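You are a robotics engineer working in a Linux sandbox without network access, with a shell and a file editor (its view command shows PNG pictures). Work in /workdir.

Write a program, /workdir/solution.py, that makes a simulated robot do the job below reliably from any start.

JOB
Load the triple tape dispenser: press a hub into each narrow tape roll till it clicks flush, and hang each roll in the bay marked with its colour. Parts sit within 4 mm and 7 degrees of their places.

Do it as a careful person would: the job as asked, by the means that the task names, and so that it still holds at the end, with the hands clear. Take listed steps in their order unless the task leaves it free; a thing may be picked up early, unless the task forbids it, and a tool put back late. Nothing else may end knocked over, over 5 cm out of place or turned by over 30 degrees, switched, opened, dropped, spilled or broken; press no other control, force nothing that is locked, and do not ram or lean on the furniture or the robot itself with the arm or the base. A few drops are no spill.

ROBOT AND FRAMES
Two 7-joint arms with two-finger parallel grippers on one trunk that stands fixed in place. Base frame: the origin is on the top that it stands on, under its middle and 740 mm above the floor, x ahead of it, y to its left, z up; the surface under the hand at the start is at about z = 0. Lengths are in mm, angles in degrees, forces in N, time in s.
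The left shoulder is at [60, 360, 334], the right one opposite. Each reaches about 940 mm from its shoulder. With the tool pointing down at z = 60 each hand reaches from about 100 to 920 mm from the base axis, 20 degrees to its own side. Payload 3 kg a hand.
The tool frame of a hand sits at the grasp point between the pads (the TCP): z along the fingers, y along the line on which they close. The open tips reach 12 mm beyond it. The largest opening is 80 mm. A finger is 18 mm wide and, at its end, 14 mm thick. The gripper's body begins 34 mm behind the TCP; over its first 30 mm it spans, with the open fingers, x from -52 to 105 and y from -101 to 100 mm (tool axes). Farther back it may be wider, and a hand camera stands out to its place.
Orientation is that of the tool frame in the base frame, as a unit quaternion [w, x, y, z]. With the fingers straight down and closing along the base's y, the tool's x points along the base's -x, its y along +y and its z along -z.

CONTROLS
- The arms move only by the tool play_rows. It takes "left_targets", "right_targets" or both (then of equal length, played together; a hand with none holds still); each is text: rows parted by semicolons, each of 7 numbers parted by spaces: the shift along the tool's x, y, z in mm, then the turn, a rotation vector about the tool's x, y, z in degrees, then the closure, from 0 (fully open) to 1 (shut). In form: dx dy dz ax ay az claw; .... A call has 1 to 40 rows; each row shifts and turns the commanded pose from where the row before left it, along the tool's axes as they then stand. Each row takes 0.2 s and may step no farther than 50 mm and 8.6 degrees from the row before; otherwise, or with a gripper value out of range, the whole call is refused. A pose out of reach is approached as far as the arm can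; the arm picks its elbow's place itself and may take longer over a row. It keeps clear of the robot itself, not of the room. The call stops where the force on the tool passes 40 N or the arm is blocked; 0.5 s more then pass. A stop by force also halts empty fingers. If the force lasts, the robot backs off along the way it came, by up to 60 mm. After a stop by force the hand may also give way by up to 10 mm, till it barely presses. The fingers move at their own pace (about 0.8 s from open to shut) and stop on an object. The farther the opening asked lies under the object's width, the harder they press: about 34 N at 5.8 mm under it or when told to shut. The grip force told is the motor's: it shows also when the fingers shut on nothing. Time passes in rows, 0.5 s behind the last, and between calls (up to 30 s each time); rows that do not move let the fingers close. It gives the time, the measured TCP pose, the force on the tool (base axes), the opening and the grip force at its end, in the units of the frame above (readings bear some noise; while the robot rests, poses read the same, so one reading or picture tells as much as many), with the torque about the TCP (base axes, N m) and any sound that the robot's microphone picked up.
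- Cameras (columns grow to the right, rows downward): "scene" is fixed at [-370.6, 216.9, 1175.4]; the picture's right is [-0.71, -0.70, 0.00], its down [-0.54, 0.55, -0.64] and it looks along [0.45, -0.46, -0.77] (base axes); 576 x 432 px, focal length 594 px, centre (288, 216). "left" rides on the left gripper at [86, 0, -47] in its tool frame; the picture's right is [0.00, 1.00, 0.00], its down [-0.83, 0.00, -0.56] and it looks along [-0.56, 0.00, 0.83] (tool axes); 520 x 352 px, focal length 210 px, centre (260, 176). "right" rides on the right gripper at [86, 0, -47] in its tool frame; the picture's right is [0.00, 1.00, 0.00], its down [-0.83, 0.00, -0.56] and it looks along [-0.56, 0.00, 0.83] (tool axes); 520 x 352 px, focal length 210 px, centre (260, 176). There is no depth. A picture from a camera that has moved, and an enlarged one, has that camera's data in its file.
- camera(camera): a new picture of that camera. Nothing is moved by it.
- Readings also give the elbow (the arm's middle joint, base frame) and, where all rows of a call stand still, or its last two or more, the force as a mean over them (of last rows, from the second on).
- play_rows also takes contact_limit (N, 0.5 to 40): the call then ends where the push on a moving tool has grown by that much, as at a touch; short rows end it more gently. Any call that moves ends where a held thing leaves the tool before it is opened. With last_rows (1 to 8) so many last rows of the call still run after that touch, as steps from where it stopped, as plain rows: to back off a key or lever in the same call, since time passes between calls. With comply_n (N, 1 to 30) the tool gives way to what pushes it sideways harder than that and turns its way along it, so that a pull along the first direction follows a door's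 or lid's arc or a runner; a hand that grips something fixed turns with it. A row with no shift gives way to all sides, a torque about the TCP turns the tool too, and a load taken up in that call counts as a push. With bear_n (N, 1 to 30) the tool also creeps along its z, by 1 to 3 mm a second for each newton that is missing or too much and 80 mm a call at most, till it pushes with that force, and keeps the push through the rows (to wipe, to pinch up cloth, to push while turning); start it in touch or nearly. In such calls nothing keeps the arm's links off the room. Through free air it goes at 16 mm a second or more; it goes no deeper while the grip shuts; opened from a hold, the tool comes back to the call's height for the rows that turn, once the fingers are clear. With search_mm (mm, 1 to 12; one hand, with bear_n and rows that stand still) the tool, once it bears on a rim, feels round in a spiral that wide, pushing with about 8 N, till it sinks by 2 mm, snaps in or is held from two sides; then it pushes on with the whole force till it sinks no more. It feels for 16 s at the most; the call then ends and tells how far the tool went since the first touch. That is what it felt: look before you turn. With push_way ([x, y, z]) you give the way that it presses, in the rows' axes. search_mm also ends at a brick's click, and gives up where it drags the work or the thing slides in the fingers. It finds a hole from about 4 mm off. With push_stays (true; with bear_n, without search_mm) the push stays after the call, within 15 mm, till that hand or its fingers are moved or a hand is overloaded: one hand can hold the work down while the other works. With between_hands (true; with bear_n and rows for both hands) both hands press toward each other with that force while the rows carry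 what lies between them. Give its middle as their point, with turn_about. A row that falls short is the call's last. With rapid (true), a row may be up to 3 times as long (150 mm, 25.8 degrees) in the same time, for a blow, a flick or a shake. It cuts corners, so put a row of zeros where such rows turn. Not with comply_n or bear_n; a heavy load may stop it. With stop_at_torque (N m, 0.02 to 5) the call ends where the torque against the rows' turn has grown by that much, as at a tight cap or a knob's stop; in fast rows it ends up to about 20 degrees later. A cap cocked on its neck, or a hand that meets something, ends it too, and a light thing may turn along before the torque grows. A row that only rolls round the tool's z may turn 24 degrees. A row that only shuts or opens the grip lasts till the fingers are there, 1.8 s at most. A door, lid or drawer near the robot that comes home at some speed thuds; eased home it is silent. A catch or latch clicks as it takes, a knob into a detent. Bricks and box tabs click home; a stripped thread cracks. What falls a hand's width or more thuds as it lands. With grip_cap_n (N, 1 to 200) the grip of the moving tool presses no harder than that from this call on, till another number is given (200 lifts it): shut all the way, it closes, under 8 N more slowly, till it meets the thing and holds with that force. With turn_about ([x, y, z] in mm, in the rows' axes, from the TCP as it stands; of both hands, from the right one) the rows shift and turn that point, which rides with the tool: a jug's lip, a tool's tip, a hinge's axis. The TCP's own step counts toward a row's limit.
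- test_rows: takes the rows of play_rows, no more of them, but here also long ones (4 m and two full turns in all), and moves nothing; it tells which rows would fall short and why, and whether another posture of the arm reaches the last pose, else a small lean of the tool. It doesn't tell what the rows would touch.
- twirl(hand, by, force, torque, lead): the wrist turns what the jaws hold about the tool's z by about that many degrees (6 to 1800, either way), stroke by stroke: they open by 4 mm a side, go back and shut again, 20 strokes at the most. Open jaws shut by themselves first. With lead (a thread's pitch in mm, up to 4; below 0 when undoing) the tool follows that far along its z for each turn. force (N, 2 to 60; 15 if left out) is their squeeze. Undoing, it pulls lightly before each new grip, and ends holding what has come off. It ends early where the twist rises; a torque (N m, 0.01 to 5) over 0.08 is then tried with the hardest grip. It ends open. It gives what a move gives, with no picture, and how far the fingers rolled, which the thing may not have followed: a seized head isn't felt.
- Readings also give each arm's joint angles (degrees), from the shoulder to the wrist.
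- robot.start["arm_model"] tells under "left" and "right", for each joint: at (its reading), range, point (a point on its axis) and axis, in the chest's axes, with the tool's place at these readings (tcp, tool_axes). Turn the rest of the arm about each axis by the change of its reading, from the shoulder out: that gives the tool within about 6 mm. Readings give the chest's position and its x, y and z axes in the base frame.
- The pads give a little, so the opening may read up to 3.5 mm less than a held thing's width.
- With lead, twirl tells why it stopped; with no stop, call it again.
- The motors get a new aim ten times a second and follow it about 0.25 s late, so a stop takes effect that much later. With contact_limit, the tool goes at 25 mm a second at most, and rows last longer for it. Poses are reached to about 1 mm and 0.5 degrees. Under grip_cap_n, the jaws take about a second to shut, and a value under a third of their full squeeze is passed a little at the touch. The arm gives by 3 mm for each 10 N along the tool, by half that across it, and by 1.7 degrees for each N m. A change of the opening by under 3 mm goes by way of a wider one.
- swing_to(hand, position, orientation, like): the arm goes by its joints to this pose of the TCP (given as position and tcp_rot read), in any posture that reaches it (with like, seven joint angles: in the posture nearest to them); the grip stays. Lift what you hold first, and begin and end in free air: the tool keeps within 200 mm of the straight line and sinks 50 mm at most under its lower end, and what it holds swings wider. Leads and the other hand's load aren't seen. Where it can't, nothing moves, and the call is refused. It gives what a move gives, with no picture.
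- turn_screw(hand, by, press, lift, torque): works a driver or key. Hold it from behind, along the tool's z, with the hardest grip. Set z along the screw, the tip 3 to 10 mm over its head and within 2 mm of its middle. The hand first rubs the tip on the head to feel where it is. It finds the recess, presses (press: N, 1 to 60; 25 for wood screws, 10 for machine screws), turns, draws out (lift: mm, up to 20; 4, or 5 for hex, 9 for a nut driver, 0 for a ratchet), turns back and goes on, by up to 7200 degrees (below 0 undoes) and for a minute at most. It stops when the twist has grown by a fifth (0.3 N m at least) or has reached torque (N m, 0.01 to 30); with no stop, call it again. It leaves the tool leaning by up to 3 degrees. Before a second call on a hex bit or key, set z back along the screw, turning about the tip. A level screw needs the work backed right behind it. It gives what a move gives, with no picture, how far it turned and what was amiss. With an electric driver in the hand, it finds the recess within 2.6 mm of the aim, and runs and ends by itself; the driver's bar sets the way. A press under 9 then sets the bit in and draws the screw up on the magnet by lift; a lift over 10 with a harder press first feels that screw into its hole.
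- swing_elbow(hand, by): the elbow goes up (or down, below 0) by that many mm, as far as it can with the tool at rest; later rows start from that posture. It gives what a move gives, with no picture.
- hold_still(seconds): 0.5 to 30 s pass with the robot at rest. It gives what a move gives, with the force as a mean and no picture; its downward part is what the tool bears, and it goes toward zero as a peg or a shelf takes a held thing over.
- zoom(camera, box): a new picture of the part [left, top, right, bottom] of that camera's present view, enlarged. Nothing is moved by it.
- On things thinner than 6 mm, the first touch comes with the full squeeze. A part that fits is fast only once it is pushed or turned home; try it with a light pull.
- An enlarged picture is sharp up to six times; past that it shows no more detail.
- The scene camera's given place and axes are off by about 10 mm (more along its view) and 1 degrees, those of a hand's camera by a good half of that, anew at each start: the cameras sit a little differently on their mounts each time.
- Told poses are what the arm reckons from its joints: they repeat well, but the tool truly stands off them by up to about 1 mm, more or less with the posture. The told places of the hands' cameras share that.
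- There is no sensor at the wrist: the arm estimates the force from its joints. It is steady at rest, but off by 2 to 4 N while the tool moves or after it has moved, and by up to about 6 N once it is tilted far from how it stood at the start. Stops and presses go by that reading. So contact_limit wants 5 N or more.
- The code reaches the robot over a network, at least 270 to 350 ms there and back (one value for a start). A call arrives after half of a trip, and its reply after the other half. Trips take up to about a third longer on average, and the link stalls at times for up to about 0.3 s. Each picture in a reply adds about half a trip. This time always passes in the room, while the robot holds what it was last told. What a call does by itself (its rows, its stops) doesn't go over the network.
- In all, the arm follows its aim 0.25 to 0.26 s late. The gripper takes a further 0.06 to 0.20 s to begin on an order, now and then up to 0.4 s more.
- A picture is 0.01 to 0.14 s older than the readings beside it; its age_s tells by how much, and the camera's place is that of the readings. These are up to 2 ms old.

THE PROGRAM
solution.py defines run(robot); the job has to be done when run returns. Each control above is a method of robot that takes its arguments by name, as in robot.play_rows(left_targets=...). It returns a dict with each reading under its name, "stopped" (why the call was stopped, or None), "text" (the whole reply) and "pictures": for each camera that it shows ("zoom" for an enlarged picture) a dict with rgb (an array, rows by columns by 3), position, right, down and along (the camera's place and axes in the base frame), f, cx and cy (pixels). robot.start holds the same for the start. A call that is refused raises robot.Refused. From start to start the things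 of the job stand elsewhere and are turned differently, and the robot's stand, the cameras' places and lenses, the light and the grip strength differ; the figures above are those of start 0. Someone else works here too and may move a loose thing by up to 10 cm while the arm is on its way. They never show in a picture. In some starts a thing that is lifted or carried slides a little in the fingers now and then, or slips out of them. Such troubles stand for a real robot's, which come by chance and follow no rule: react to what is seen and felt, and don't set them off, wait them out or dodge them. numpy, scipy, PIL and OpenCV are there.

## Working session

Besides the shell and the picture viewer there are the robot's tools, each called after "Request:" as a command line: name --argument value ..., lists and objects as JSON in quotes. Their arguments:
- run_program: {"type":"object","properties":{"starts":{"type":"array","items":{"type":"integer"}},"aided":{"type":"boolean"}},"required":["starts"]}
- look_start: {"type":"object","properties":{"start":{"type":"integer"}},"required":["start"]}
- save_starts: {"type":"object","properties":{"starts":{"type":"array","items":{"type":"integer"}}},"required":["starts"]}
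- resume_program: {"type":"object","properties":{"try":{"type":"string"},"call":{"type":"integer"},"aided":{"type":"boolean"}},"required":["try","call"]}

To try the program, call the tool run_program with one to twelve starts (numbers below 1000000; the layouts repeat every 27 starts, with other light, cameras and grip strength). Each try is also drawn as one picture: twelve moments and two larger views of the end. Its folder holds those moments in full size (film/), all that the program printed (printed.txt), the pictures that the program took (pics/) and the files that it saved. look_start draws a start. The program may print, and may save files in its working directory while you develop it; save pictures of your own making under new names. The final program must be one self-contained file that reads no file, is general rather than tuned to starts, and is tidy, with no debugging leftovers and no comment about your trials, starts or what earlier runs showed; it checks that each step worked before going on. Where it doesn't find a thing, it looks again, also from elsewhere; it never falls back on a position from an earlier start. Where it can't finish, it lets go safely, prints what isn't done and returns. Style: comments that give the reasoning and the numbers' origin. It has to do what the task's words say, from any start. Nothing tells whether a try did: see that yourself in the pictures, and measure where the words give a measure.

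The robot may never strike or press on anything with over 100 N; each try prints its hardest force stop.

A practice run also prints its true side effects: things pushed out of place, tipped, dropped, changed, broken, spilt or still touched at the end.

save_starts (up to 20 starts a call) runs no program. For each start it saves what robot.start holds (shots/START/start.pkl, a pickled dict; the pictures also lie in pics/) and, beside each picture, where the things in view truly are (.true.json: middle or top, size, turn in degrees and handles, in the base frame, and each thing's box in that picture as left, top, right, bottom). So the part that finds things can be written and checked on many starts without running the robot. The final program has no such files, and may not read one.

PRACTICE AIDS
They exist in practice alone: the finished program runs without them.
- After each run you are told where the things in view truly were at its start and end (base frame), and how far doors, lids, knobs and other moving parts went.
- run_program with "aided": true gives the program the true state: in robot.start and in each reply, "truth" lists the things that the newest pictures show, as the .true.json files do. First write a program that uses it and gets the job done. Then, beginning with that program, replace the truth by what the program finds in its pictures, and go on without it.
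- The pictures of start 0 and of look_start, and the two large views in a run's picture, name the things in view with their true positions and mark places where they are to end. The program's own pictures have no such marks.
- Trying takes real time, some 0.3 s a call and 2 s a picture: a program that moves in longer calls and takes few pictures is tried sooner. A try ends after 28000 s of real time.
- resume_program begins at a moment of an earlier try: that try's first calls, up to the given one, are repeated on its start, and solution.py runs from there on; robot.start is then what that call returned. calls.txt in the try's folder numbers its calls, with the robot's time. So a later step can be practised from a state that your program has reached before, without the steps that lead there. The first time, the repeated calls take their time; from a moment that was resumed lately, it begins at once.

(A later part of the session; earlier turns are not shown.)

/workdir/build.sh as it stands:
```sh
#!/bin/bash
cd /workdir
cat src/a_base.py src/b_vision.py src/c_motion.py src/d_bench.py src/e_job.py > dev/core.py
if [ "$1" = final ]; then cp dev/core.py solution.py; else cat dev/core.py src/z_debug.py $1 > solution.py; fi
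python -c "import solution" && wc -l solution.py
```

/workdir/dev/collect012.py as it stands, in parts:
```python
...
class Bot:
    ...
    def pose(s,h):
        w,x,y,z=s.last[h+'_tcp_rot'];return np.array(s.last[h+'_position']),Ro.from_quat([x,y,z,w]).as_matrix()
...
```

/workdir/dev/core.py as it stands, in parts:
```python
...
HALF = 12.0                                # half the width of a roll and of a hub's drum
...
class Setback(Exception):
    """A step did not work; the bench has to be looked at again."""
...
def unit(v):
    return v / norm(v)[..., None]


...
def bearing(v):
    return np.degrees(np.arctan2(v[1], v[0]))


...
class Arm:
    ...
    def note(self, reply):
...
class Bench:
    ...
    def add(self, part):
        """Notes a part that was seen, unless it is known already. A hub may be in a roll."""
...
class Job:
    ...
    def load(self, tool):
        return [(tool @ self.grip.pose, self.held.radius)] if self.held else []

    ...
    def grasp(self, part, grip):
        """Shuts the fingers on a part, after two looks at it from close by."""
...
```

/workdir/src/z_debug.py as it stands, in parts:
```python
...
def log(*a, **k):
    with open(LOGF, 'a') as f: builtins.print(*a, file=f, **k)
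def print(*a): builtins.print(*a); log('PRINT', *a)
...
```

```bash
cd /workdir; sed -n '38,135p' runs/027_start223/log.txt | cut -c1-220; echo ......; sed -n '460,640p' runs/027_start223/log.txt | cut -c1-220
```

```text
   31 go play r t76.1 cpu0.2 [367.1, -546.2, 163.3] F [-1, 3, 1] op 36.3 q [-16, -14, -18, 163, -8, 31, -26] 
   32 camera
      fit find 1 outline [P[ 330.7 -535.1   24.4]t1.3,1.00]
      fit find 1 outline [P[ 330.8 -535.1   24. ]t0.0,1.00]
   33 go play r t78.4 cpu0.2 [331.4, -580.7, 77.5] F [0, 2, 0] op 36.3 q [-16, 4, -21, 164, 7, 12, -44] 
   34 camera
      fit grasp 2 outline [P[ 330.7 -535.1   24.4]t1.3,0.49]
      fit grasp 2 outline [P[ 330.8 -535.1   24. ]t0.0,0.50]
      fit grasp 1 outline [P[ 330.8 -535.1   24. ]t0.0,0.00]
PRINT Setback: the red roll has moved
> let_go
   35 g hold r t80.9 cpu0.3 [331.5, -580.6, 77.5] F [0, 2, 0] op 36.3 q [-16, 4, -21, 164, 7, 12, -44] 
   36 jaws play r t82.2 cpu0.0 [331.5, -580.6, 77.5] F [0, 2, 1] op 44.3 q [-16, 4, -21, 164, 7, 12, -44] 
   37 go play r t83.6 cpu0.0 [331.7, -580.6, 128.0] F [2, 0, 1] op 44.3 q [-18, -8, -24, 165, -9, 23, -33] 
< let_go = None grip None
> grasp red[ 330.8 -535.1   24. ]t0.0 P[ 0. 46.  4.]t0.0
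   38 jaws play r t85.7 cpu1.0 [331.8, -580.7, 127.8] F [1, 1, 1] op 36.3 q [-17, -8, -24, 165, -9, 23, -33] 
   39 go play r t87.0 cpu0.1 [365.6, -546.2, 163.1] F [0, -1, -2] op 36.3 q [-15, -14, -19, 164, -9, 30, -25] 
   40 camera
      fit find 1 outline [P[ 331.  -527.5   21. ]t20.0,0.12]
> search red[ 330.8 -535.1   24. ]t0.0 [V]
      fit search 1 outline [P[ 265.5 -564.3   23.7]t4.9,1.00]
      fit search 1 outline [P[ 265.5 -564.3   23.7]t5.2,1.00]
      fit search 1 outline [P[ 297.  -601.2   30.5]t41.2,0.00]
< search red[ 330.8 -535.1   24. ]t0.0 = P[ 265.5 -564.3   23.7]t4.9 grip None
PRINT Setback: the red roll has moved
> let_go
   41 g hold r t89.8 cpu0.5 [365.8, -546.1, 163.1] F [0, 1, -2] op 36.3 q [-15, -14, -19, 164, -8, 30, -26] 
   42 jaws play r t91.0 cpu0.0 [365.8, -546.1, 163.0] F [1, 1, -2] op 44.3 q [-15, -14, -19, 164, -8, 30, -26] 
< let_go = None grip None
> grasp red[ 265.5 -564.3   23.7]t4.9 P[ -2.1 -46.    5.6]t20.0
   43 jaws play r t93.4 cpu1.2 [365.7, -546.1, 163.0] F [0, 1, -2] op 36.3 q [-15, -14, -19, 164, -8, 30, -26] 
   44 go play r t96.7 cpu0.1 [314.4, -559.5, 163.5] F [1, -1, -1] op 36.3 q [-22, -13, -19, 158, 2, 50, 7] 
   45 camera
      fit find 1 outline [P[ 265.1 -564.8   23.8]t0.6,0.99]
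      fit find 1 outline [P[ 265.1 -564.7   24. ]t0.0,1.00]
   46 go play r t98.8 cpu0.2 [303.7, -539.0, 79.2] F [1, 0, 3] op 36.3 q [-19, 3, -18, 160, 9, 37, 5] 
   47 camera
      fit grasp 2 outline [P[ 265.1 -564.7   23.5]t0.4,0.96]
      fit grasp 2 outline [P[ 265.2 -564.7   24. ]t0.0,0.92]
      fit grasp 1 outline [P[ 265.2 -564.6   23.8]t0.5,0.91]
   48 feel play r t102.3 cpu0.2 [300.0, -535.0, 30.1] F [0, 1, 2] op 36.3 q [-20, 13, -14, 159, 18, 28, -2] 
   49 jaws play r t103.5 cpu0.0 [300.1, -534.9, 30.1] F [0, 2, 1] op 16.6 q [-20, 13, -15, 159, 17, 28, -1] 
< grasp red[ 265.2 -564.7   24. ]t0.0 = None grip P[ -2.4 -45.8   6. ]t19.8
   50 go play r t105.3 cpu0.0 [303.4, -538.8, 79.1] F [-1, 3, -2] op 16.6 q [-18, 3, -18, 160, 8, 37, 6] 
> put P[ 324.2 -596.7   24. ]t0.0
   51 go play r t106.8 cpu0.1 [351.0, -558.9, 78.7] F [-3, 1, 0] op 16.6 q [-17, 9, -16, 151, 2, 40, -4] 
   52 camera
> check_grip V
      fit check_grip 1 outline [P[ 327.4 -598.9   72.4]t0.9,0.82]
< check_grip = None grip P[ -2.1 -45.8   6.5]t19.2
   53 feel play r t110.4 cpu0.1 [347.7, -557.7, 30.5] F [1, 1, 1] op 16.6 q [-18, 18, -14, 151, 6, 32, -8] 
   54 jaws play r t111.6 cpu0.0 [347.8, -557.6, 30.6] F [0, 1, 2] op 35.5 q [-18, 18, -14, 151, 6, 32, -8] 
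   55 go play r t113.0 cpu0.0 [351.8, -560.7, 80.4] F [1, 2, 0] op 35.5 q [-17, 8, -16, 151, 1, 40, -5] 
< put = None grip None
> grasp green[ 168.4 -731.7   20.5]t9.6 P[ 0. 46.  4.]t0.0
   56 go play r t117.6 cpu1.3 [257.1, -675.1, 159.5] F [0, 1, 2] op 35.5 q [-29, -6, -30, 151, -1, 48, 2] 
   57 travel swin r t120.0 cpu0.0 [257.0, -675.0, 159.8] F [0, 1, 1] op 35.5 q [-57, -5, -2, 151, 2, 48, 0] 
   58 go play r t122.0 cpu0.0 [115.4, -747.6, 155.0] F [1, 1, 2] op 35.5 q [-68, -4, -15, 152, 6, 41, 2] 
   59 camera
      fit find 1 outline [P[ 168.6 -731.6   20.9]t10.0,0.95]
   60 go play r t124.1 cpu0.2 [119.8, -732.7, 72.0] F [0, -1, 2] op 35.5 q [-67, 9, -13, 154, 17, 27, 4] 
   61 camera
      fit grasp 2 outline [P[ 168.4 -731.5   21. ]t10.2,0.94]
      fit grasp 1 outline [P[ 168.2 -731.4   21. ]t10.4,0.93]
   62 feel play r t127.7 cpu0.2 [123.2, -723.5, 23.6] F [-1, 0, 5] op 35.5 q [-69, 18, -8, 153, 26, 19, -2] 
   63 jaws play r t129.0 cpu0.0 [123.2, -723.5, 23.6] F [0, 0, 2] op 15.5 q [-69, 18, -8, 153, 26, 19, -2] 
< grasp green[ 168.4 -731.5   21. ]t10.2 = None grip P[-0.3 45.8  4.4]t0.2
   64 go play r t130.8 cpu0.0 [121.3, -726.1, 73.1] F [0, 0, -2] op 15.5 q [-66, 8, -14, 155, 17, 26, 5] 
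> put P[ 203.8 -668.    24. ]t0.0
   65 go play r t134.1 cpu0.1 [169.3, -696.6, 78.1] F [0, 2, -1] op 14.9 q [-62, 4, -9, 164, 5, 12, -26] 
   66 camera
> check_grip V
      fit check_grip 1 outline [P[ 214.  -668.9   54.6]t13.2,0.18]
PRINT Setback: the green roll does not sit in the hand as it should
> let_go
   67 g hold r t136.4 cpu0.1 [169.1, -696.8, 78.2] F [1, 2, -1] op 14.9 q [-62, 4, -9, 164, 5, 12, -26] 
   68 go play r t139.3 cpu0.1 [121.0, -733.8, 71.7] F [2, 2, -1] op 14.9 q [-65, 10, -15, 153, 17, 27, -6] 
   69 feel play r t142.4 cpu0.0 [123.1, -731.9, 30.1] F [0, 0, 0] op 14.9 q [-72, 18, -7, 152, 24, 20, -11] ["stopped in row 11 (right hand): the force on the tool changed by as much as was asked; the commanded pose now 
   70 jaws play r t143.8 cpu0.0 [122.4, -731.3, 30.0] F [0, 1, 0] op 35.8 q [-72, 18, -7, 152, 24, 20, -11] 
   71 go play r t145.3 cpu0.0 [119.2, -739.2, 80.0] F [0, 0, -2] op 35.8 q [-68, 8, -12, 153, 15, 28, -4] 
< let_go = None grip None
> survey [] 30
   72 go play r t149.9 cpu0.1 [358.9, -593.2, 319.9] F [1, 1, 2] op 35.8 q [-43, -9, 5, 129, 1, 90, -1] 
   73 jaws play r t152.3 cpu0.0 [359.6, -592.3, 319.8] F [0, 2, 2] op 80.0 q [-43, -9, 5, 129, 1, 90, -1] 
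   74 camera
   75 go play r t156.1 cpu0.5 [381.5, -288.5, 319.2] F [2, -1, 1] op 80.0 q [-21, -21, 31, 137, 7, 91, -9] 
   76 travel swin r t158.0 cpu0.0 [381.5, -288.4, 319.2] F [0, 2, 0] op 80.0 q [12, -18, 0, 137, 0, 91, 0] 
   77 go play r t159.1 cpu0.0 [369.5, -261.5, 320.0] F [-1, 1, 1] op 80.0 q [15, -19, 3, 138, 0, 91, -1] 
   78 camera
> gather {}
< gather = [the green roll,the yellow roll,a hub,a hub] grip None
   79 go play r t163.3 cpu1.4 [331.2, -60.9, 319.8] F [1, -1, 1] op 80.0 q [29, -5, 19, 124, 1, 91, -1] 
   80 camera
> gather {}
> search the green roll [V,V,V]
      fit search 2 outline [P[ 167.4 -730.5   19.5]t9.9,0.97]
      fit search 2 outline [P[ 218.3 -728.6   76.1]t48.7,0.27]
......
      fit find 1 outline [P[ 325.3 -632.9   64.1]t89.6,1.00]
      fit find 1 outline [P[ 324.7 -633.3   66. ]t90.0,0.99]
   247 go play r t513.4 cpu0.2 [324.8, -633.4, 167.6] F [-1, 1, 1] op 49.9 q [-52, -11, 7, 159, 3, 31, -48] 
   248 camera
      fit grasp 2 outline [P[ 325.1 -632.9   64.8]t89.6,1.00]
      fit grasp 2 outline [P[ 324.5 -633.2   66. ]t90.0,0.95]
      fit grasp 1 outline [P[ 325.  -633.2   65.2]t89.9,1.00]
   249 feel play r t517.2 cpu0.2 [324.8, -633.2, 116.6] F [1, 1, 1] op 49.9 q [-52, -1, 7, 160, 0, 21, -45] 
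   250 jaws play r t518.6 cpu0.0 [324.8, -633.0, 116.8] F [1, 1, 2] op 23.8 q [-52, -1, 7, 160, 0, 21, -45] 
< grasp yellow[ 324.5 -633.2   66. ]t90.0 = None grip P[ 0.2 -0.1 50.8]t89.9
   251 go play r t520.5 cpu0.0 [324.3, -633.1, 166.7] F [-1, 1, -1] op 0.0 q [-52, -11, 6, 160, 2, 31, -47] 
> hang yellow[ 324.5 -633.2   66. ]t90.0
   252 go play r t521.7 cpu0.2 [324.5, -633.1, 167.2] F [-1, 1, 1] op 0.0 q [-51, -11, 6, 159, 2, 31, -46] ['stopped in row 1 (right hand): the held thing left the tool; the commanded pose is now the measured one']
PRINT Setback: the right hand did not get there (stopped in row 1 (right hand): the held thing left the tool; the commanded pose is now the measured one)
> let_go
   253 g hold r t523.5 cpu0.0 [324.3, -632.8, 166.7] F [-1, 0, 0] op 0.0 q [-51, -11, 6, 160, 2, 31, -46] 
   254 jaws play r t524.7 cpu0.0 [324.3, -632.8, 166.7] F [0, 1, 0] op 8.0 q [-51, -11, 6, 160, 2, 31, -46] 
< let_go = None grip None
> survey [] 30
   255 go play r t527.6 cpu0.1 [368.1, -406.3, 302.6] F [0, 1, 0] op 8.0 q [-35, -30, 27, 148, 7, 80, -21] 
   256 travel swin r t529.5 cpu0.0 [368.0, -405.9, 302.6] F [0, 1, 1] op 8.0 q [-6, -27, 0, 148, -4, 80, -10] 
   257 go play r t530.9 cpu0.0 [347.2, -321.8, 320.1] F [0, 0, 1] op 8.0 q [0, -26, 7, 144, 2, 91, -2] 
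   258 jaws play r t532.7 cpu0.0 [347.3, -322.1, 319.8] F [0, 0, 3] op 79.8 q [0, -25, 7, 144, 2, 92, -2] 
   259 camera
   260 go play r t536.5 cpu0.7 [358.8, -592.0, 319.3] F [0, 3, 0] op 79.8 q [-22, -9, -15, 128, -1, 91, 2] 
   261 camera
   262 go play r t540.7 cpu0.7 [368.7, -260.9, 317.7] F [1, 0, 1] op 79.8 q [6, -19, 12, 138, 2, 90, -3] 
   263 camera
> gather {}
      fit hanging 3 outline [P[ 317.  -302.2   70.3]t89.9,0.90]
      fit hanging 3 outline [P[ 315.9 -351.8   68. ]t89.4,0.66]
< gather = [the yellow roll] grip None
   264 go play r t545.1 cpu1.6 [331.3, -60.9, 320.7] F [0, -1, 0] op 79.8 q [20, -6, 27, 124, 2, 91, -2] 
   265 camera
> gather {}
      fit hanging 4 outline [P[ 317.1 -302.1   70.2]t89.9,0.89]
      fit hanging 4 outline [P[ 316.  -351.8   67.8]t89.4,0.63]
> search the yellow roll [V,V,V,V]
      fit search 2 outline [P[ 632.9 -639.5   55.5]t89.7,0.48]
      fit search 2 outline [P[ 633.3 -639.8   54. ]t90.0,0.62]
      fit search 2 outline [P[ 552.9 -431.3  -12.6]t68.1,0.24]
      fit search 3 outline [P[ 532.  -597.4   44.9]t10.1,0.09]
< search the yellow roll = P[ 633.3 -639.8   54. ]t90.0 grip None
< gather = [] grip None
< survey = None grip None
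  BENCH [red[ 317.1 -302.1   70.2]t89.9,green[ 316.  -351.8   67.8]t89.4,yellow[ 633.3 -639.8   54. ]t90.0] P[ 281.7 -351.3    0. ]t0.0 P[ 263.6 -597.5    0. ]t0.0 {'green', 'red', 'yellow'}
> grasp yellow[ 633.3 -639.8   54. ]t90.0 P[ 0.   0.  51.3]t90.0
   266 jaws play r t549.6 cpu2.6 [331.6, -61.0, 320.6] F [0, 0, -1] op 49.9 q [20, -6, 27, 124, 2, 91, -2] 
   267 go play r t555.8 cpu0.2 [546.4, -677.9, 232.2] F [0, 0, 0] op 49.9 q [-21, 10, -14, 125, 13, 39, -46] 
   268 camera
      fit find 1 outline [P[ 635.  -637.1   52.3]t87.8,0.62]
      fit find 1 outline [P[ 633.7 -640.1   54. ]t90.0,0.62]
   269 go play r t558.2 cpu0.2 [599.1, -640.5, 148.7] F [0, 1, 1] op 49.9 q [-23, 21, -3, 125, 33, 19, -57] 
   270 camera
      fit grasp 2 outline [P[ 634.6 -634.5   52.1]t84.8,0.59]
      fit grasp 1 outline [P[ 633.5 -634.6   52.4]t84.8,0.55]
   271 feel play r t561.0 cpu0.2 [607.9, -643.8, 128.0] F [-1, 1, 0] op 49.9 q [-29, 25, 1, 121, 38, 24, -66] ["stopped in row 7 (right hand): the force on the tool changed by as much as was asked; the commanded pose now
PRINT Setback: the fingers met something on the way to the yellow roll
> let_go
   272 g hold r t562.9 cpu0.0 [607.9, -643.9, 128.3] F [0, 2, -1] op 49.9 q [-29, 25, 1, 121, 38, 24, -66] 
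   273 jaws play r t564.1 cpu0.0 [607.9, -643.9, 128.4] F [0, 1, 0] op 57.9 q [-29, 25, 1, 121, 38, 24, -66] 
   274 go play r t565.5 cpu0.0 [602.1, -646.5, 177.8] F [0, -1, -1] op 57.9 q [-28, 19, -1, 122, 34, 29, -62] 
< let_go = None grip None
> survey [] -20
   275 go play r t570.5 cpu0.1 [296.3, -371.9, 318.9] F [1, 0, 0] op 57.9 q [-20, -37, 15, 152, 6, 94, -8] 
   276 jaws play r t571.9 cpu0.0 [296.7, -372.1, 318.7] F [0, 1, 0] op 79.8 q [-20, -37, 15, 152, 6, 94, -8] 
   277 camera
   278 go play r t575.9 cpu0.7 [309.3, -641.8, 320.7] F [0, 2, 2] op 79.8 q [-42, -10, -6, 129, -1, 91, 0] 
   279 camera
   280 go play r t580.1 cpu0.8 [320.3, -310.1, 318.8] F [-1, -1, 0] op 79.8 q [-14, -32, 22, 148, 7, 93, -9] 
   281 camera
> gather {}
      fit hanging 3 outline [P[ 316.7 -302.2   70.9]t90.0,0.90]
      fit hanging 3 outline [P[ 316.  -352.3   68.7]t90.0,0.71]
< gather = [the yellow roll] grip None
   282 go play r t583.5 cpu1.5 [321.7, -256.4, 319.9] F [1, 0, 1] op 79.8 q [-8, -30, 27, 145, 8, 93, -11] 
   283 travel swin r t585.3 cpu0.0 [321.6, -256.6, 320.1] F [0, 1, 1] op 79.8 q [21, -27, 0, 145, 0, 92, 0] 
   284 go play r t587.2 cpu0.0 [279.7, -111.1, 319.6] F [1, -1, -1] op 79.8 q [34, -18, 14, 137, 3, 91, -4] 
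   285 camera
> gather {}
      fit hanging 4 outline [P[ 316.6 -302.1   70.6]t89.9,0.92]
      fit hanging 4 outline [P[ 316.2 -352.2   68.5]t89.9,0.62]
> search the yellow roll [V,V,V,V]
      fit search 2 outline [P[ 140.9 -426.6   27.8]t88.0,0.00]
      fit search 2 outline [P[ 147.9 -422.7   54. ]t90.0,0.00]
      fit search 3 outline [P[ 254.9 -358.9   20.9]t84.7,0.00]
      fit search 1 outline [P[ 507.3 -562.   192.8]t88.9,0.00]
< search the yellow roll = None grip None
< gather = [the yellow roll] grip None
   286 go play r t594.6 cpu2.1 [259.6, -559.9, 317.7] F [2, 2, 1] op 79.8 q [-14, -30, -29, 145, -9, 92, 12] 
   287 travel swin r t596.5 cpu0.0 [259.8, -560.0, 317.9] F [0, 2, 2] op 79.8 q [-44, -26, -1, 145, 0, 92, 0] 
   288 go play r t598.0 cpu0.0 [169.2, -610.6, 319.6] F [2, 1, 1] op 79.8 q [-54, -29, -11, 146, -3, 92, 4] 
   289 camera
> gather {}
      fit hanging 5 outline [P[ 316.6 -302.    70.6]t89.9,0.92]
      fit hanging 5 outline [P[ 316.4 -352.3   68.4]t89.9,0.53]
> search the yellow roll [V,V,V,V,V]
      fit search 2 outline [P[ 631.9 -649.3   56.6]t84.7,0.61]
      fit search 2 outline [P[ 633.4 -647.3   54.8]t86.7,0.70]
      fit search 2 outline [P[ 634.5 -649.3   54. ]t90.0,0.63]
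      fit search 2 outline [P[ 576.2 -589.6   79.7]t56.7,0.19]
< search the yellow roll = P[ 634.5 -649.3   54. ]t90.0 grip None
< gather = [] grip None
< survey = None grip None
  BENCH [red[ 316.6 -302.    70.6]t89.9,green[ 316.4 -352.3   68.4]t89.9,yellow[ 634.5 -649.3   54. ]t90.0] P[ 281.2 -351.5   -0. ]t0.0 P[ 263.2 -597.6    0. ]t0.0 {'green', 'red', 'yellow'}
> grasp yellow[ 634.5 -649.3   54. ]t90.0 P[ 0.   0.  51.3]t90.0
   290 jaws play r t602.3 cpu2.5 [169.4, -610.5, 319.6] F [0, 1, 0] op 49.9 q [-54, -29, -11, 146, -3, 92, 5] 
   291 go play r t606.2 cpu0.1 [533.9, -640.5, 231.4] F [0, 1, 0] op 49.9 q [-30, 4, -2, 132, 7, 35, -29] 
   292 camera
      fit find 1 outline [P[ 633.2 -640.3   53.5]t89.5,0.99]
      fit find 1 outline [P[ 632.7 -640.1   54. ]t90.0,0.99]
PRINT Setback: the yellow roll has moved
> let_go
   293 g hold r t608.7 cpu0.2 [533.4, -640.5, 231.2] F [0, 1, -1] op 49.9 q [-30, 4, -2, 132, 7, 35, -29] 
   294 jaws play r t609.9 cpu0.0 [533.4, -640.5, 231.2] F [0, 1, -1] op 57.9 q [-30, 4, -2, 132, 7, 35, -29] 
< let_go = None grip None
> grasp yellow[ 632.7 -640.1   54. ]t90.0 P[ 0.   0.  51.3]t90.0
   295 jaws play r t611.2 cpu0.0 [533.4, -640.5, 231.2] F [0, 1, -1] op 49.9 q [-30, 4, -2, 132, 7, 35, -29] 
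   296 go play r t612.4 cpu0.1 [545.8, -676.4, 230.9] F [-2, 1, 0] op 49.9 q [-32, 9, -2, 125, 10, 38, -42] 
   297 camera
      fit find 1 outline [P[ 632.8 -639.6   54.2]t89.7,0.85]
      fit find 1 outline [P[ 633.7 -639.8   54. ]t90.0,0.62]
   298 go play r t614.7 cpu0.2 [599.2, -641.1, 148.9] F [1, 0, 1] op 49.9 q [-36, 21, 9, 126, 23, 17, -50] 
   299 camera
      fit grasp 2 outline [P[ 632.8 -635.6   54. ]t86.3,0.55]
      fit grasp 2 outline [P[ 633.3 -639.9   54. ]t90.0,0.73]
      fit grasp 1 outline [P[ 633.4 -639.9   53.8]t89.8,1.00]
   300 feel play r t617.5 cpu0.2 [605.7, -640.5, 128.4] F [1, 1, -1] op 49.9 q [-36, 24, 9, 125, 23, 15, -51] ["stopped in row 7 (right hand): the force on the tool changed by as much as was asked; the commanded pose now
PRINT Setback: the fingers met something on the way to the yellow roll
> let_go
   301 g hold r t619.3 cpu0.0 [605.7, -640.6, 128.7] F [1, 1, -1] op 49.9 q [-36, 24, 9, 125, 23, 15, -50] 
   302 jaws play r t620.5 cpu0.0 [605.7, -640.8, 128.7] F [1, 1, -1] op 57.8 q [-36, 24, 9, 125, 23, 15, -51] 
   303 go play r t621.9 cpu0.0 [600.9, -640.5, 177.1] F [0, 0, 0] op 57.9 q [-35, 17, 8, 126, 21, 20, -48] 
< let_go = None grip None
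> survey [] 30
   304 go play r t626.6 cpu0.1 [344.1, -323.3, 320.5] F [1, 0, 1] op 57.9 q [-18, -29, 24, 144, 7, 92, -10] 
   305 jaws play r t628.1 cpu0.0 [343.7, -323.3, 320.1] F [1, -1, 2] op 79.8 q [-18, -28, 24, 144, 7, 92, -10] 
   306 camera
   307 go play r t632.2 cpu0.8 [361.4, -591.2, 319.6] F [-1, 0, 1] op 79.8 q [-40, -9, 3, 128, 0, 91, 0] 
   308 camera
   309 go play r t636.4 cpu0.7 [368.9, -260.9, 319.5] F [1, 0, 0] op 79.8 q [-14, -22, 29, 138, 7, 91, -9] 
   310 camera
> gather {}
      fit hanging 3 outline [P[ 316.8 -302.2   70.2]t90.0,0.95]
      fit hanging 3 outline [P[ 316.1 -351.7   68.5]t89.5,0.70]
< gather = [the yellow roll] grip None
   311 travel swin r t640.4 cpu1.6 [368.5, -260.9, 319.2] F [0, 2, 1] op 79.8 q [18, -19, 0, 138, 0, 90, 0] 
   312 go play r t642.8 cpu0.0 [329.4, -60.8, 320.0] F [1, 0, 0] op 79.8 q [32, -5, 16, 124, 1, 91, -1] 
   313 camera
> gather {}
      fit hanging 4 outline [P[ 317.  -302.2   70.1]t89.9,0.89]
      fit hanging 4 outline [P[ 316.2 -351.6   68.6]t89.3,0.67]
> search the yellow roll [V,V,V,V]
      fit search 3 outline [P[ 632.8 -639.8   55.2]t89.9,0.57]
      fit search 3 outline [P[ 633.5 -640.2   54. ]t90.0,0.54]
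      fit search 3 outline [P[ 541.9 -624.3   21.7]t45.4,0.07]
      fit search 3 outline [P[ 540.6 -402.6   62. ]t69.0,0.14]
< search the yellow roll = P[ 633.5 -640.2   54. ]t90.0 grip None
< gather = [] grip None
< survey = None grip None
  BENCH [red[ 317.  -302.2   70.1]t89.9,green[ 316.2 -351.6   68.6]t89.3,yellow[ 633.5 -640.2   54. ]t90.0] P[ 281.6 -351.1    0. ]t0.0 P[ 263.4 -597.5    0. ]t0.0 {'green', 'red', 'yellow'}
> grasp yellow[ 633.5 -640.2   54. ]t90.0 P[ 0.   0.  51.3]t90.0
   314 jaws play r t647.4 cpu2.8 [329.3, -61.3, 319.9] F [1, -1, 0] op 49.9 q [32, -5, 16, 124, 1, 91, -1] 
   315 go play r t653.6 cpu0.2 [546.2, -678.0, 230.1] F [1, 1, 0] op 49.9 q [-12, 10, -22, 124, 16, 39, -48] 
   316 camera
      fit find 1 outline [P[ 633.1 -633.9   53.6]t84.7,0.59]
   317 go play r t655.6 cpu0.1 [584.3, -646.8, 141.0] F [-1, 0, 2] op 49.9 q [-24, 21, -4, 125, 66, 24, -92] 
   318 camera
      fit grasp 2 outline [P[ 633.1 -640.    54.3]t90.0,0.75]
      fit grasp 2 outline [P[ 633.5 -638.7   54. ]t90.0,0.71]
      fit grasp 1 outline [P[ 633.3 -638.9   54.3]t89.6,0.86]
   319 feel play r t659.3 cpu0.2 [607.5, -640.9, 98.1] F [-1, 2, 1] op 49.9 q [-22, 29, -2, 120, 76, 15, -98] 
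   320 jaws play r t661.2 cpu0.0 [607.5, -640.8, 98.0] F [-1, 1, 1] op 23.8 q [-22, 29, -2, 120, 76, 15, -99] 
< grasp yellow[ 633.5 -638.7   54. ]t90.0 = None grip P[-0.4  0.6 51.1]t89.8
   321 go play r t663.0 cpu0.0 [599.8, -641.0, 145.6] F [1, 1, -2] op 23.8 q [-19, 22, -6, 124, 67, 17, -90] 
> hang yellow[ 633.5 -638.7   54. ]t90.0
   322 go play r t667.9 cpu0.2 [335.7, -368.0, 260.2] F [1, 0, -1] op 23.7 q [-11, -32, 10, 158, 4, 73, -5] 
   323 camera
   324 go play r t669.7 cpu0.2 [333.3, -402.0, 228.7] F [0, 2, 0] op 23.7 q [-14, -28, 7, 160, 1, 67, -9] 
   325 camera
> check_grip V
```

View /workdir/runs/027_start223/film.png

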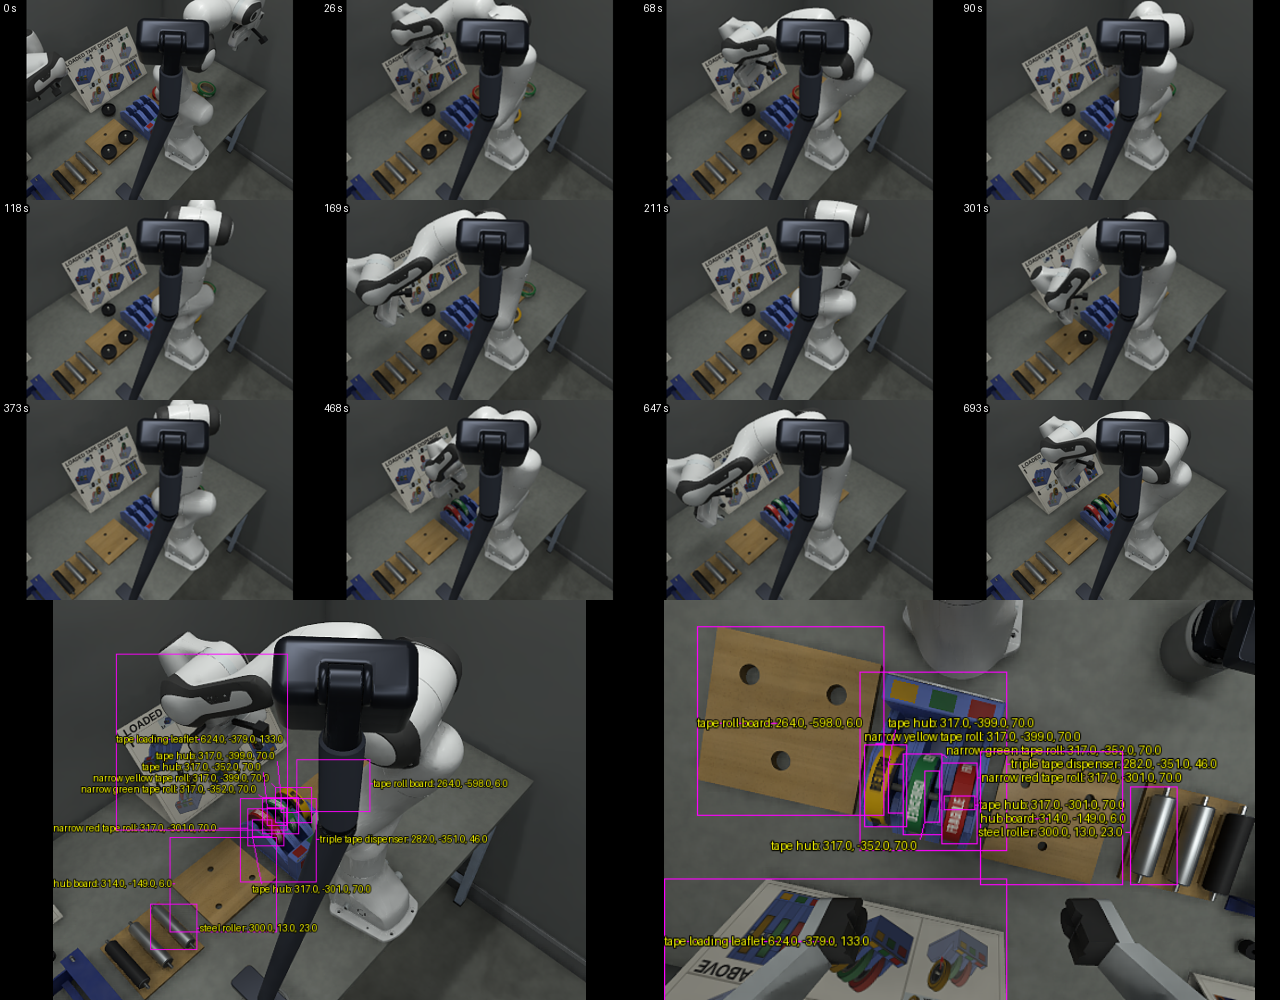

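```bash
cd /workdir; cat > dev/slips.py <<'E'
import glob,re,sys
for d in sorted(glob.glob('/workdir/runs/0[1-9]*_start*')):
    if d.split('/')[-1][:3] in ('025','026') or int(d.split('/')[-1][:3])<int(sys.argv[1]): continue
    try:L=open(d+'/log.txt').read().split('\n')
    except: continue
    g=None;step=None;slip=None;prev=None
    for l in L:
        if l.startswith('< grasp'): g=l;step='lift';slip=None
        if l.startswith(('> put','> press','> hang')) and not slip: step=l.split()[1]
        if l.startswith(('< put','< press','< hang')): g=None
        m=re.match(r'   (\d+) (\w+) \w+ r t([\d.]+) cpu\S+ (\[.*?\]) F .*? op ([\d.-]+)',l)
        if m and g and not slip and float(m.group(5))<3: slip=(m.group(1),m.group(2),prev,m.group(4),step)
        if m:prev=m.group(4)
        if 'BENCH' in l and slip:
            name=re.match(r'< grasp (\w+)',g).group(1)
            print(d.split('/')[-1],re.sub(' +',' ',g[8:].split(' =')[0]),'grip',g.split('t')[-1],*slip,'->',re.sub(' +',' ',' '.join(re.findall(name+r'\[.*?\]t[\d.]+',l))));slip=g=None
E
python dev/slips.py 12
```

```text
019_start1 yellow[ 262.5 -374.5 24. ]t0.0 grip 30.1,16.00,36.00] 31 go [302.2, -350.8, 79.6] [305.4, -352.0, 79.4] put -> yellow[ 267.6 -379.1 24. ]t0.0
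019_start1 yellow[ 268. -379.2 24. ]t0.0 grip 30.4,16.00,36.00] 61 go [302.6, -349.6, 31.5] [307.3, -355.3, 79.1] lift -> yellow[ 277. -374.7 24. ]t0.0
019_start1 hub[204.5 0.3 24. ]t0.0 grip 30.0,10.00,28.00] 170 go [207.1, 7.7, 91.3] [379.7, -192.4, 171.0] lift -> hub[299.9 19.8 32.5]t15.2
020_start7 red[ 324.5 -598.4 24. ]t0.0 grip 44.7 140 go [324.5, -598.5, 44.7] [333.4, -604.8, 90.6] lift -> red[ 324.5 -598.9 24. ]t0.0
021_start1 green[ 196.2 -554.2 20.6]t9.3 grip 20.4 49 go [241.4, -554.8, 33.9] [238.1, -560.1, 82.7] lift -> green[ 203.8 -558.3 19.6]t9.3
021_start37 red[ 410.2 -573.1 24. ]t0.0 grip 45.2 156 go [410.8, -573.1, 44.4] [405.5, -583.0, 90.4] lift -> red[ 407.9 -583.3 24. ]t0.0
021_start37 red[ 407.2 -582.8 24. ]t0.0 grip 44.9 178 go [407.3, -582.5, 44.1] [401.8, -590.9, 90.1] lift -> red[ 406.3 -582. 24. ]t0.0
022_start41 hub[205.7 99.8 24. ]t0.0 grip 19.8 91 jaws [284.0, 39.6, 165.5] [284.0, 39.6, 165.5] lift -> hub[251.3 85.1 32.3]t14.7 hub[297.5 156.1 24. ]t0.0
022_start41 hub[251.8 85.5 34.2]t15.9 grip 20.0 113 jaws [419.0, -222.4, 178.6] [419.0, -222.4, 178.5] lift -> hub[ 423.2 -219.4 33.3]t15.8 hub[297.2 156.2 24. ]t0.0
022_start41 red[ 424.1 -310.2 24. ]t0.0 grip 44.9 169 jaws [424.2, -375.7, 110.0] [424.1, -375.7, 110.0] put -> red[ 417.5 -317.1 24. ]t0.0
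022_start42 hub[213.2 -99.1 24. ]t0.0 grip 10.0 99 jaws [413.9, -377.8, 175.3] [413.8, -377.8, 175.2] lift -> hub[ 213.9 -206.8 24. ]t0.0 hub[ 412.9 -377.6 103. ]t0.2
022_start42 hub[ 414.2 -378. 100. ]t1.8 grip 0.3 118 go [413.0, -378.3, 116.8] [413.4, -377.6, 166.4] lift -> hub[ 416.9 -378.3 100.8]t1.1 hub[ 214. -206.7 24. ]t0.0
022_start42 hub[ 417.4 -378.6 99.7]t1.8 grip 0.4 138 jaws [418.1, -409.0, 170.4] [418.1, -409.0, 170.4] lift -> hub[ 214. -206.9 24. ]t0.0 hub[ 417.8 -410.2 109.1]t2.0
022_start42 red[ 327.4 -662.8 24. ]t0.0 grip 45.1 194 jaws [345.8, -701.8, 102.9] [345.8, -701.7, 102.8] put -> red[ 390.8 -663.9 33.6]t23.1
022_start42 red[ 391.3 -663.2 34. ]t24.0 grip 34.9 214 go [399.2, -664.3, 51.9] [396.1, -661.6, 102.2] lift -> red[ 402.7 -670.8 22.7]t10.0
022_start42 red[ 351.7 -688.4 66. ]t90.0 grip 89.8 255 feel [400.6, -328.3, 231.7] [401.7, -328.4, 173.9] hang -> red[ 400.5 -328.5 71.1]t89.6
022_start44 hub[341.4 6.3 24. ]t0.0 grip 10.0 96 jaws [427.0, -126.5, 167.3] [426.6, -126.1, 167.2] lift -> hub[ 427.7 -126.8 33. ]t0.0 hub[ 70.6 -173.2 21. ]t0.0
022_start44 hub[ 428. -127.5 33. ]t0.0 grip 10.0 116 jaws [386.5, -530.1, 187.0] [386.4, -530.1, 187.0] lift -> hub[ 384.1 -531.9 55.7]t0.9 hub[ 70.7 -173.4 21. ]t0.0
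022_start44 green[ 234.3 -603.5 24. ]t0.0 grip 44.9 203 jaws [266.8, -634.9, 159.7] [266.8, -634.9, 159.7] put -> green[ 293.1 -560.5 33. ]t0.0
022_start44 green[ 293.5 -561.4 33. ]t0.0 grip 44.9 225 jaws [352.5, -579.7, 108.5] [352.4, -579.6, 108.4] put -> green[ 378.5 -518. 33. ]t0.0
022_start45 hub[200.3 313.3 24. ]t0.0 grip 19.7 118 jaws [265.4, -70.7, 184.2] [265.4, -70.7, 184.1] lift -> hub[264.3 -84.9 19.2]t14.0
022_start45 green[ 260.4 -326.5 24. ]t0.0 grip 45.1 190 jaws [283.1, -325.0, 159.9] [283.0, -325.0, 159.8] put -> green[ 302.5 -314.6 33. ]t0.0
022_start45 green[ 303.5 -315.2 33. ]t0.0 grip 45.0 288 jaws [313.6, -313.8, 159.1] [313.6, -313.8, 159.1] put -> green[ 312. -313.4 33. ]t0.0
022_start46 green[ 185.4 -242.5 20.4]t9.3 grip 44.8 49 jaws [265.2, -269.1, 78.2] [265.2, -269.1, 78.2] put -> green[ 244.9 -231.3 24. ]t0.0
022_start46 red[ 394.5 -159.8 24. ]t0.0 grip 45.4 129 go [391.4, -149.9, 90.7] [388.7, -154.8, 112.2] put -> red[ 382.2 -152.4 24. ]t0.0
022_start46 red[ 364.3 -130.7 66. ]t90.0 grip 89.7 176 jaws [396.5, 32.7, 255.8] [396.5, 32.6, 255.7] hang -> red[ 334.8 -148.2 66. ]t90.0
022_start46 yellow[270.7 -88.7 24. ]t0.0 grip 45.0 251 jaws [287.1, -96.9, 110.2] [287.1, -96.9, 110.1] put -> yellow[ 318.3 -103.8 33. ]t0.0
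022_start47 hub[295.3 208.1 24. ]t0.0 grip 29.9 79 jaws [333.1, 102.1, 163.5] [333.0, 102.1, 163.4] lift -> hub[292.5 106.8 80.2]t26.5 hub[306.8 316.3 21. ]t0.0
022_start47 hub[305.7 315.5 24. ]t0.0 grip 9.9 139 go [306.0, 317.3, 91.3] [302.1, 211.6, 165.6] lift -> hub[305.4 317.9 21. ]t0.0
022_start47 red[ 364.7 -188.2 21. ]t0.0 grip 44.8 201 jaws [366.9, -181.4, 96.8] [366.7, -181.4, 96.7] put -> red[ 370.3 -151.3 33. ]t0.0
022_start47 red[ 370.8 -151.2 33. ]t0.0 grip 45.1 226 jaws [358.4, -182.6, 111.3] [358.4, -182.6, 111.2] put -> red[ 339.4 -153.8 33. ]t0.0
022_start47 yellow[ 231.4 -135.8 21. ]t0.0 grip 45.0 309 go [230.0, -135.3, 42.3] [240.2, -139.1, 87.5] lift -> yellow[ 230.9 -135.4 24. ]t0.0
022_start47 yellow[ 335.5 -158.7 66. ]t90.0 grip 89.9 348 go [335.2, -159.0, 117.1] [334.9, -159.7, 167.2] lift -> yellow[ 332.9 -159.1 66. ]t90.0
022_start50 hub[218. -73.6 24. ]t0.0 grip 0.1 93 jaws [375.9, -532.0, 188.8] [375.9, -532.1, 188.8] lift -> hub[ 386.3 -532.7 21.3]t14.6 hub[ 220. -181.4 24. ]t0.0
022_start50 red[ 307.1 -592.8 24. ]t0.0 grip 44.9 149 jaws [323.9, -608.4, 96.4] [323.9, -608.4, 96.3] put -> red[ 357.5 -608.6 31.8]t23.2
022_start50 red[ 332.3 -616.6 66. ]t90.0 grip 89.9 185 jaws [373.4, -405.3, 264.9] [373.4, -405.3, 264.8] hang -> red[ 449.6 -334.3 46. ]t42.4
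022_start62 yellow[ 236.9 -139.1 22.3]t10.2 grip 9.7 51 go [213.7, -98.2, 72.2] [213.4, -98.3, 72.1] put -> yellow[ 241.2 -138.7 22.9]t12.4
022_start62 hub[373.5 261.1 24. ]t0.0 grip 0.1 101 jaws [373.8, 261.3, 126.0] [373.8, 261.3, 125.9] lift -> hub[283.7 199.4 24. ]t0.0 hub[373.6 260.8 24. ]t0.0 hub[275.6 307. 24. ]t0.0
022_start62 hub[373.7 261.3 24. ]t0.0 grip 0.5 124 jaws [379.2, 240.6, 161.3] [379.2, 240.5, 161.2] lift -> hub[283.8 199.3 24. ]t0.0 hub[379. 239.7 33. ]t0.0 hub[275.3 306.8 24. ]t0.0
022_start62 hub[283.9 199. 24. ]t0.0 grip 20.1 164 jaws [403.7, -194.9, 185.8] [403.7, -194.9, 185.8] lift -> hub[275.4 306.7 24. ]t0.0 hub[ 404.3 -194.1 57.4]t1.1
023_start113 hub[335.1 248. 24. ]t0.0 grip 29.8 81 go [338.6, 254.3, 92.2] [358.1, 145.1, 162.6] lift -> hub[345.3 219. 32.9]t14.4 hub[257.2 323.3 24. ]t0.0
023_start114 green[ 360.2 -268.8 66. ]t90.0 grip 90.0 167 go [368.8, -264.9, 117.2] [371.4, -264.8, 166.7] lift -> green[ 668.8 -240.5 21. ]t0.0
023_start114 yellow[ 205. -223. 24.]t0.0 grip 44.7 188 go [213.1, -215.9, 90.7] [294.7, -187.7, 98.6] put -> yellow[ 250.7 -206.6 33. ]t0.0
023_start126 red[ 384.3 -230.6 24. ]t0.0 grip 0.1 36 go [399.9, -274.1, 28.0] [399.7, -274.3, 78.5] lift -> red[ 386.7 -236.8 24. ]t0.0
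023_start126 green[ 402.6 -303.6 66. ]t90.0 grip 90.0 256 go [401.8, -303.6, 167.1] [359.5, -122.2, 266.9] hang -> green[ 471. -175.6 24. ]t0.0
024_start114 green[ 417.6 -410.1 54. ]t90.0 grip 89.8 35 go [416.7, -410.5, 155.5] [427.3, -373.7, 261.7] hang -> green[ 515.5 -390.4 47.4]t5.1
027_start223 yellow[ 324.5 -633.2 66. ]t90.0 grip 89.9 251 go [324.8, -633.0, 116.8] [324.3, -633.1, 166.7] lift -> yellow[ 633.3 -639.8 54. ]t90.0
027_start226 red[ 432.4 -528.6 24. ]t0.0 grip 0.2 34 go [409.1, -568.1, 78.4] [379.9, -606.4, 78.0] put -> red[ 417.9 -554.7 24. ]t0.0
027_start226 hub[433.2 -23.9 24. ]t0.0 grip 0.2 112 go [433.9, -24.2, 151.2] [483.8, -111.9, 330.1] lift -> hub[342.8 -83.6 24. ]t0.0 hub[433.2 -25.1 24. ]t0.0 hub[327.8 233.6 25.6]t47.3
027_start226 hub[432.7 -25.2 24. ]t0.0 grip 0.2 152 go [432.5, -25.6, 91.7] [499.9, -209.9, 261.7] lift -> hub[452.3 -67.7 33. ]t0.0 hub[336.1 24.1 24. ]t0.0
027_start226 red[ 409.7 -574.7 24. ]t0.0 grip 45.0 209 go [409.7, -574.6, 45.5] [408.1, -584.9, 91.3] lift -> red[ 407.6 -579.7 24. ]t0.0
027_start226 red[ 423.1 -604.8 66. ]t90.0 grip 89.7 242 go [422.7, -604.3, 167.5] [406.3, -293.0, 266.5] hang -> red[ 574.8 -527.7 21. ]t0.0
027_start226 green[ 312.2 -655.6 66. ]t90.0 grip 89.9 274 go [311.8, -655.5, 117.1] [311.4, -655.0, 167.4] lift -> green[ 304.6 -663.5 66. ]t90.0
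027_start227 hub[ 276.2 -142.7 24. ]t0.0 grip 19.8 115 go [279.3, -138.6, 92.5] [312.6, -566.7, 191.9] lift -> hub[ 353.8 -500.5 33. ]t0.0
027_start227 green[ 267.2 -702.1 66. ]t90.0 grip 89.8 193 go [267.6, -702.2, 117.1] [267.3, -702.1, 167.3] lift -> green[ 273.1 -701.5 66. ]t90.0
027_start227 yellow[ 330.6 -571. 66. ]t90.0 grip 89.9 250 go [330.5, -571.0, 167.1] [349.5, -510.4, 262.1] hang -> yellow[ 332.2 -571.8 66. ]t90.0
027_start228 hub[171.2 117. 24. ]t0.0 grip 30.2 79 go [172.8, 123.6, 91.3] [420.9, -361.3, 178.7] lift -> hub[272.6 154.4 24. ]t0.0 hub[ 426.4 -233.5 33. ]t0.0
027_start228 red[ 418.4 -395.9 66. ]t90.0 grip 89.9 143 go [419.5, -395.6, 117.1] [418.7, -395.4, 167.3] lift -> red[ 543.1 -482.3 21. ]t0.0
027_start228 green[ 418.7 -396.4 66. ]t90.0 grip 89.9 223 feel [241.3, -66.4, 231.4] [243.3, -65.3, 136.1] hang -> green[243.8 -65.6 68.6]t90.0
```

```bash
cd /workdir; cat dev/drop2.py; python - <<'E'
import json,glob
for s in range(27):
    T={}
    for f in glob.glob(f'/workdir/shots/{s}/**/*.true.json',recursive=True):
        d=json.load(open(f)); d=d if isinstance(d,list) else d.get('things',d)
        for t in d: T[t['name']]=t
    print(s,[(n[:14],t.get('centre'),t.get('size'),t.get('yaw')) for n,t in T.items() if 'tape loading' in n or 'roll board' in n or 'dispenser' in n] if s<2 else [(t.get('centre')[:2],t.get('yaw')) for n,t in sorted(T.items()) if 'tape loading' in n or 'roll board' in n or 'dispenser' in n])
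E
```

```text
# ---- practice only: opens the fingers while an upright roll is on its way, to exercise the recovery
import zlib
_go=Arm.go;_ti=Job.__init__
def _init(self,robot):
    _ti(self,robot);self.arm.job=self;self.rng=np.random.default_rng(zlib.crc32(robot.start['pictures']['scene']['rgb'].tobytes()))
    self.which={1,3,5};self.n=0;self.left_rows=None
Job.__init__=_init
_grasp=Job.grasp
def grasp(self,part,grip):
    self.left_rows=None;_grasp(self,part,grip)
    if grip.width==2*HALF:
        self.n+=1
        if self.n in self.which:self.left_rows=int(self.rng.choice([2,3,4,4,6,8,12,16]))
Job.grasp=grasp
def go(self,*poses,step=40):
    j=getattr(self,'job',None)
    if j and j.held and j.left_rows is not None:
        rows=self.rows(poses,step)[:40]
        if j.left_rows<=len(rows):
            n=j.left_rows;j.left_rows=None
            self.note(self.robot.play_rows(right_targets=";".join(" ".join(f"{v:.3f}" for v in (*row,1 if i<n-1 else 0.55)) for i,row in enumerate(rows[:n+4]))))
            log('PRINT DROP',j.held.name,(self.pose@j.grip.pose).p);self.closure=0.55
            raise Setback('practice drop')
        j.left_rows-=len(rows)
    _go(self,*poses,step=step)
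Arm.go=go
0 [('triple tape di', [322.0, -369.0, 46.0], [156.0, 210.0, 92.0], -93.0), ('tape loading l', [614.0, -370.0, 133.0], [420.0, 193.0, 265.0], -90.0), ('tape roll boar', [264.0, -643.0, 6.0], [260.0, 244.0, 12.0], -104.0)]
1 [('triple tape di', [266.0, -153.0, 46.0], [156.0, 210.0, 92.0], -87.0), ('tape loading l', [591.0, -70.0, 133.0], [420.0, 193.0, 265.0], -85.0), ('tape roll boar', [341.0, -462.0, 6.0], [260.0, 244.0, 12.0], -93.0)]
2 [([614.0, 30.0], -90.0), ([357.0, -243.0], -82.0), ([268.0, 19.0], -87.0)]
3 [([563.0, 107.0], -90.0), ([197.0, 30.0], 96.0)]
4 [([582.0, -325.0], -90.0), ([326.0, -352.0], -91.0)]
5 [([598.0, -29.0], -88.0), ([318.0, -227.0], -98.0), ([355.0, 28.0], -96.0)]
6 [([591.0, 57.0], -85.0), ([291.0, -259.0], -63.0), ([309.0, 30.0], -81.0)]
7 [([615.0, -397.0], -91.0), ([264.0, -598.0], -89.0), ([282.0, -351.0], -90.0)]
8 [([613.0, -68.0], -89.0), ([372.0, -213.0], -90.0), ([333.0, 42.0], 90.0)]
9 [([545.0, -254.0], -90.0), ([197.0, -587.0], -88.0), ([310.0, -329.0], -90.0)]
10 [([618.0, -264.0], -89.0), ([296.0, -265.0], -83.0)]
11 [([557.0, -261.0], -94.0), ([308.0, -314.0], -89.0)]
12 [([591.0, -38.0], -90.0), ([344.0, -362.0], -89.0), ([278.0, -64.0], 93.0)]
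13 [([599.0, -174.0], -93.0), ([325.0, -456.0], -98.0), ([288.0, -188.0], -91.0)]
14 [([614.0, -70.0], -90.0), ([364.0, -316.0], -85.0), ([304.0, -56.0], -93.0)]
15 [([587.0, -372.0], -90.0), ([270.0, -645.0], -107.0), ([359.0, -373.0], -99.0)]
16 [([553.0, -294.0], -86.0), ([271.0, -638.0], -102.0), ([289.0, -376.0], -83.0)]
17 [([612.0, -234.0], -89.0), ([333.0, -275.0], -88.0)]
18 [([615.0, 28.0], -90.0), ([327.0, -263.0], -95.0), ([208.0, 34.0], 94.0)]
19 [([610.0, 94.0], -94.0), ([331.0, -158.0], -91.0), ([346.0, 78.0], 89.0)]
20 [([593.0, 74.0], -92.0), ([304.0, -197.0], -82.0), ([328.0, 49.0], -89.0)]
21 [([252.0, -687.0], -105.0), ([312.0, -431.0], 88.0)]
22 [([614.0, -370.0], -90.0), ([238.0, -643.0], -81.0), ([291.0, -370.0], -95.0)]
23 [([546.0, -262.0], -85.0), ([245.0, -587.0], -93.0), ([296.0, -351.0], -91.0)]
24 [([543.0, -265.0], -86.0), ([270.0, -605.0], -82.0), ([291.0, -322.0], -99.0)]
25 [([615.0, 24.0], -91.0), ([335.0, -232.0], -107.0), ([318.0, 32.0], -87.0)]
26 [([604.0, 41.0], -88.0), ([329.0, -252.0], -99.0), ([323.0, 33.0], -90.0)]
```

```bash
cd /workdir; cat > dev/drop3.py <<'E'

# ---- practice only: sends a standing roll rolling toward the back, to exercise the recovery
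import zlib
_ti=Job.__init__
def _init(self,robot):
    _ti(self,robot);self.rng=np.random.default_rng(zlib.crc32(robot.start['pictures']['scene']['rgb'].tobytes()));self.rolled=set()
Job.__init__=_init
_take=Job.take
def take(self,part,grip):
    if grip.width!=2*HALF or not part.colour or part.colour in self.rolled: return _take(self,part,grip)
    self.grasp(part,grip);self.rolled.add(part.colour);arm=self.arm
    d=unit(np.cross(part.pose.axis,Z));d*=np.sign(d[0]);v=self.rng.uniform(18,40)
    rows=[(3*Z,1),(v*d,1),(v*d,0.4),(v*d+5*Z,0.4),(v*d+25*Z,0.4),(25*Z,0.4)]
    arm.note(self.robot.play_rows(right_targets=";".join(" ".join(f"{x:.3f}" for x in (*(s@arm.pose.R),0,0,0,c)) for s,c in rows)))
    log('PRINT ROLL',part.name,part.pose.p,round(bearing(d)),round(v));arm.closure=0.4
    raise Setback('practice drop')
Job.take=take
E
./build.sh dev/drop3.py
```

```text
1763 solution.py
```

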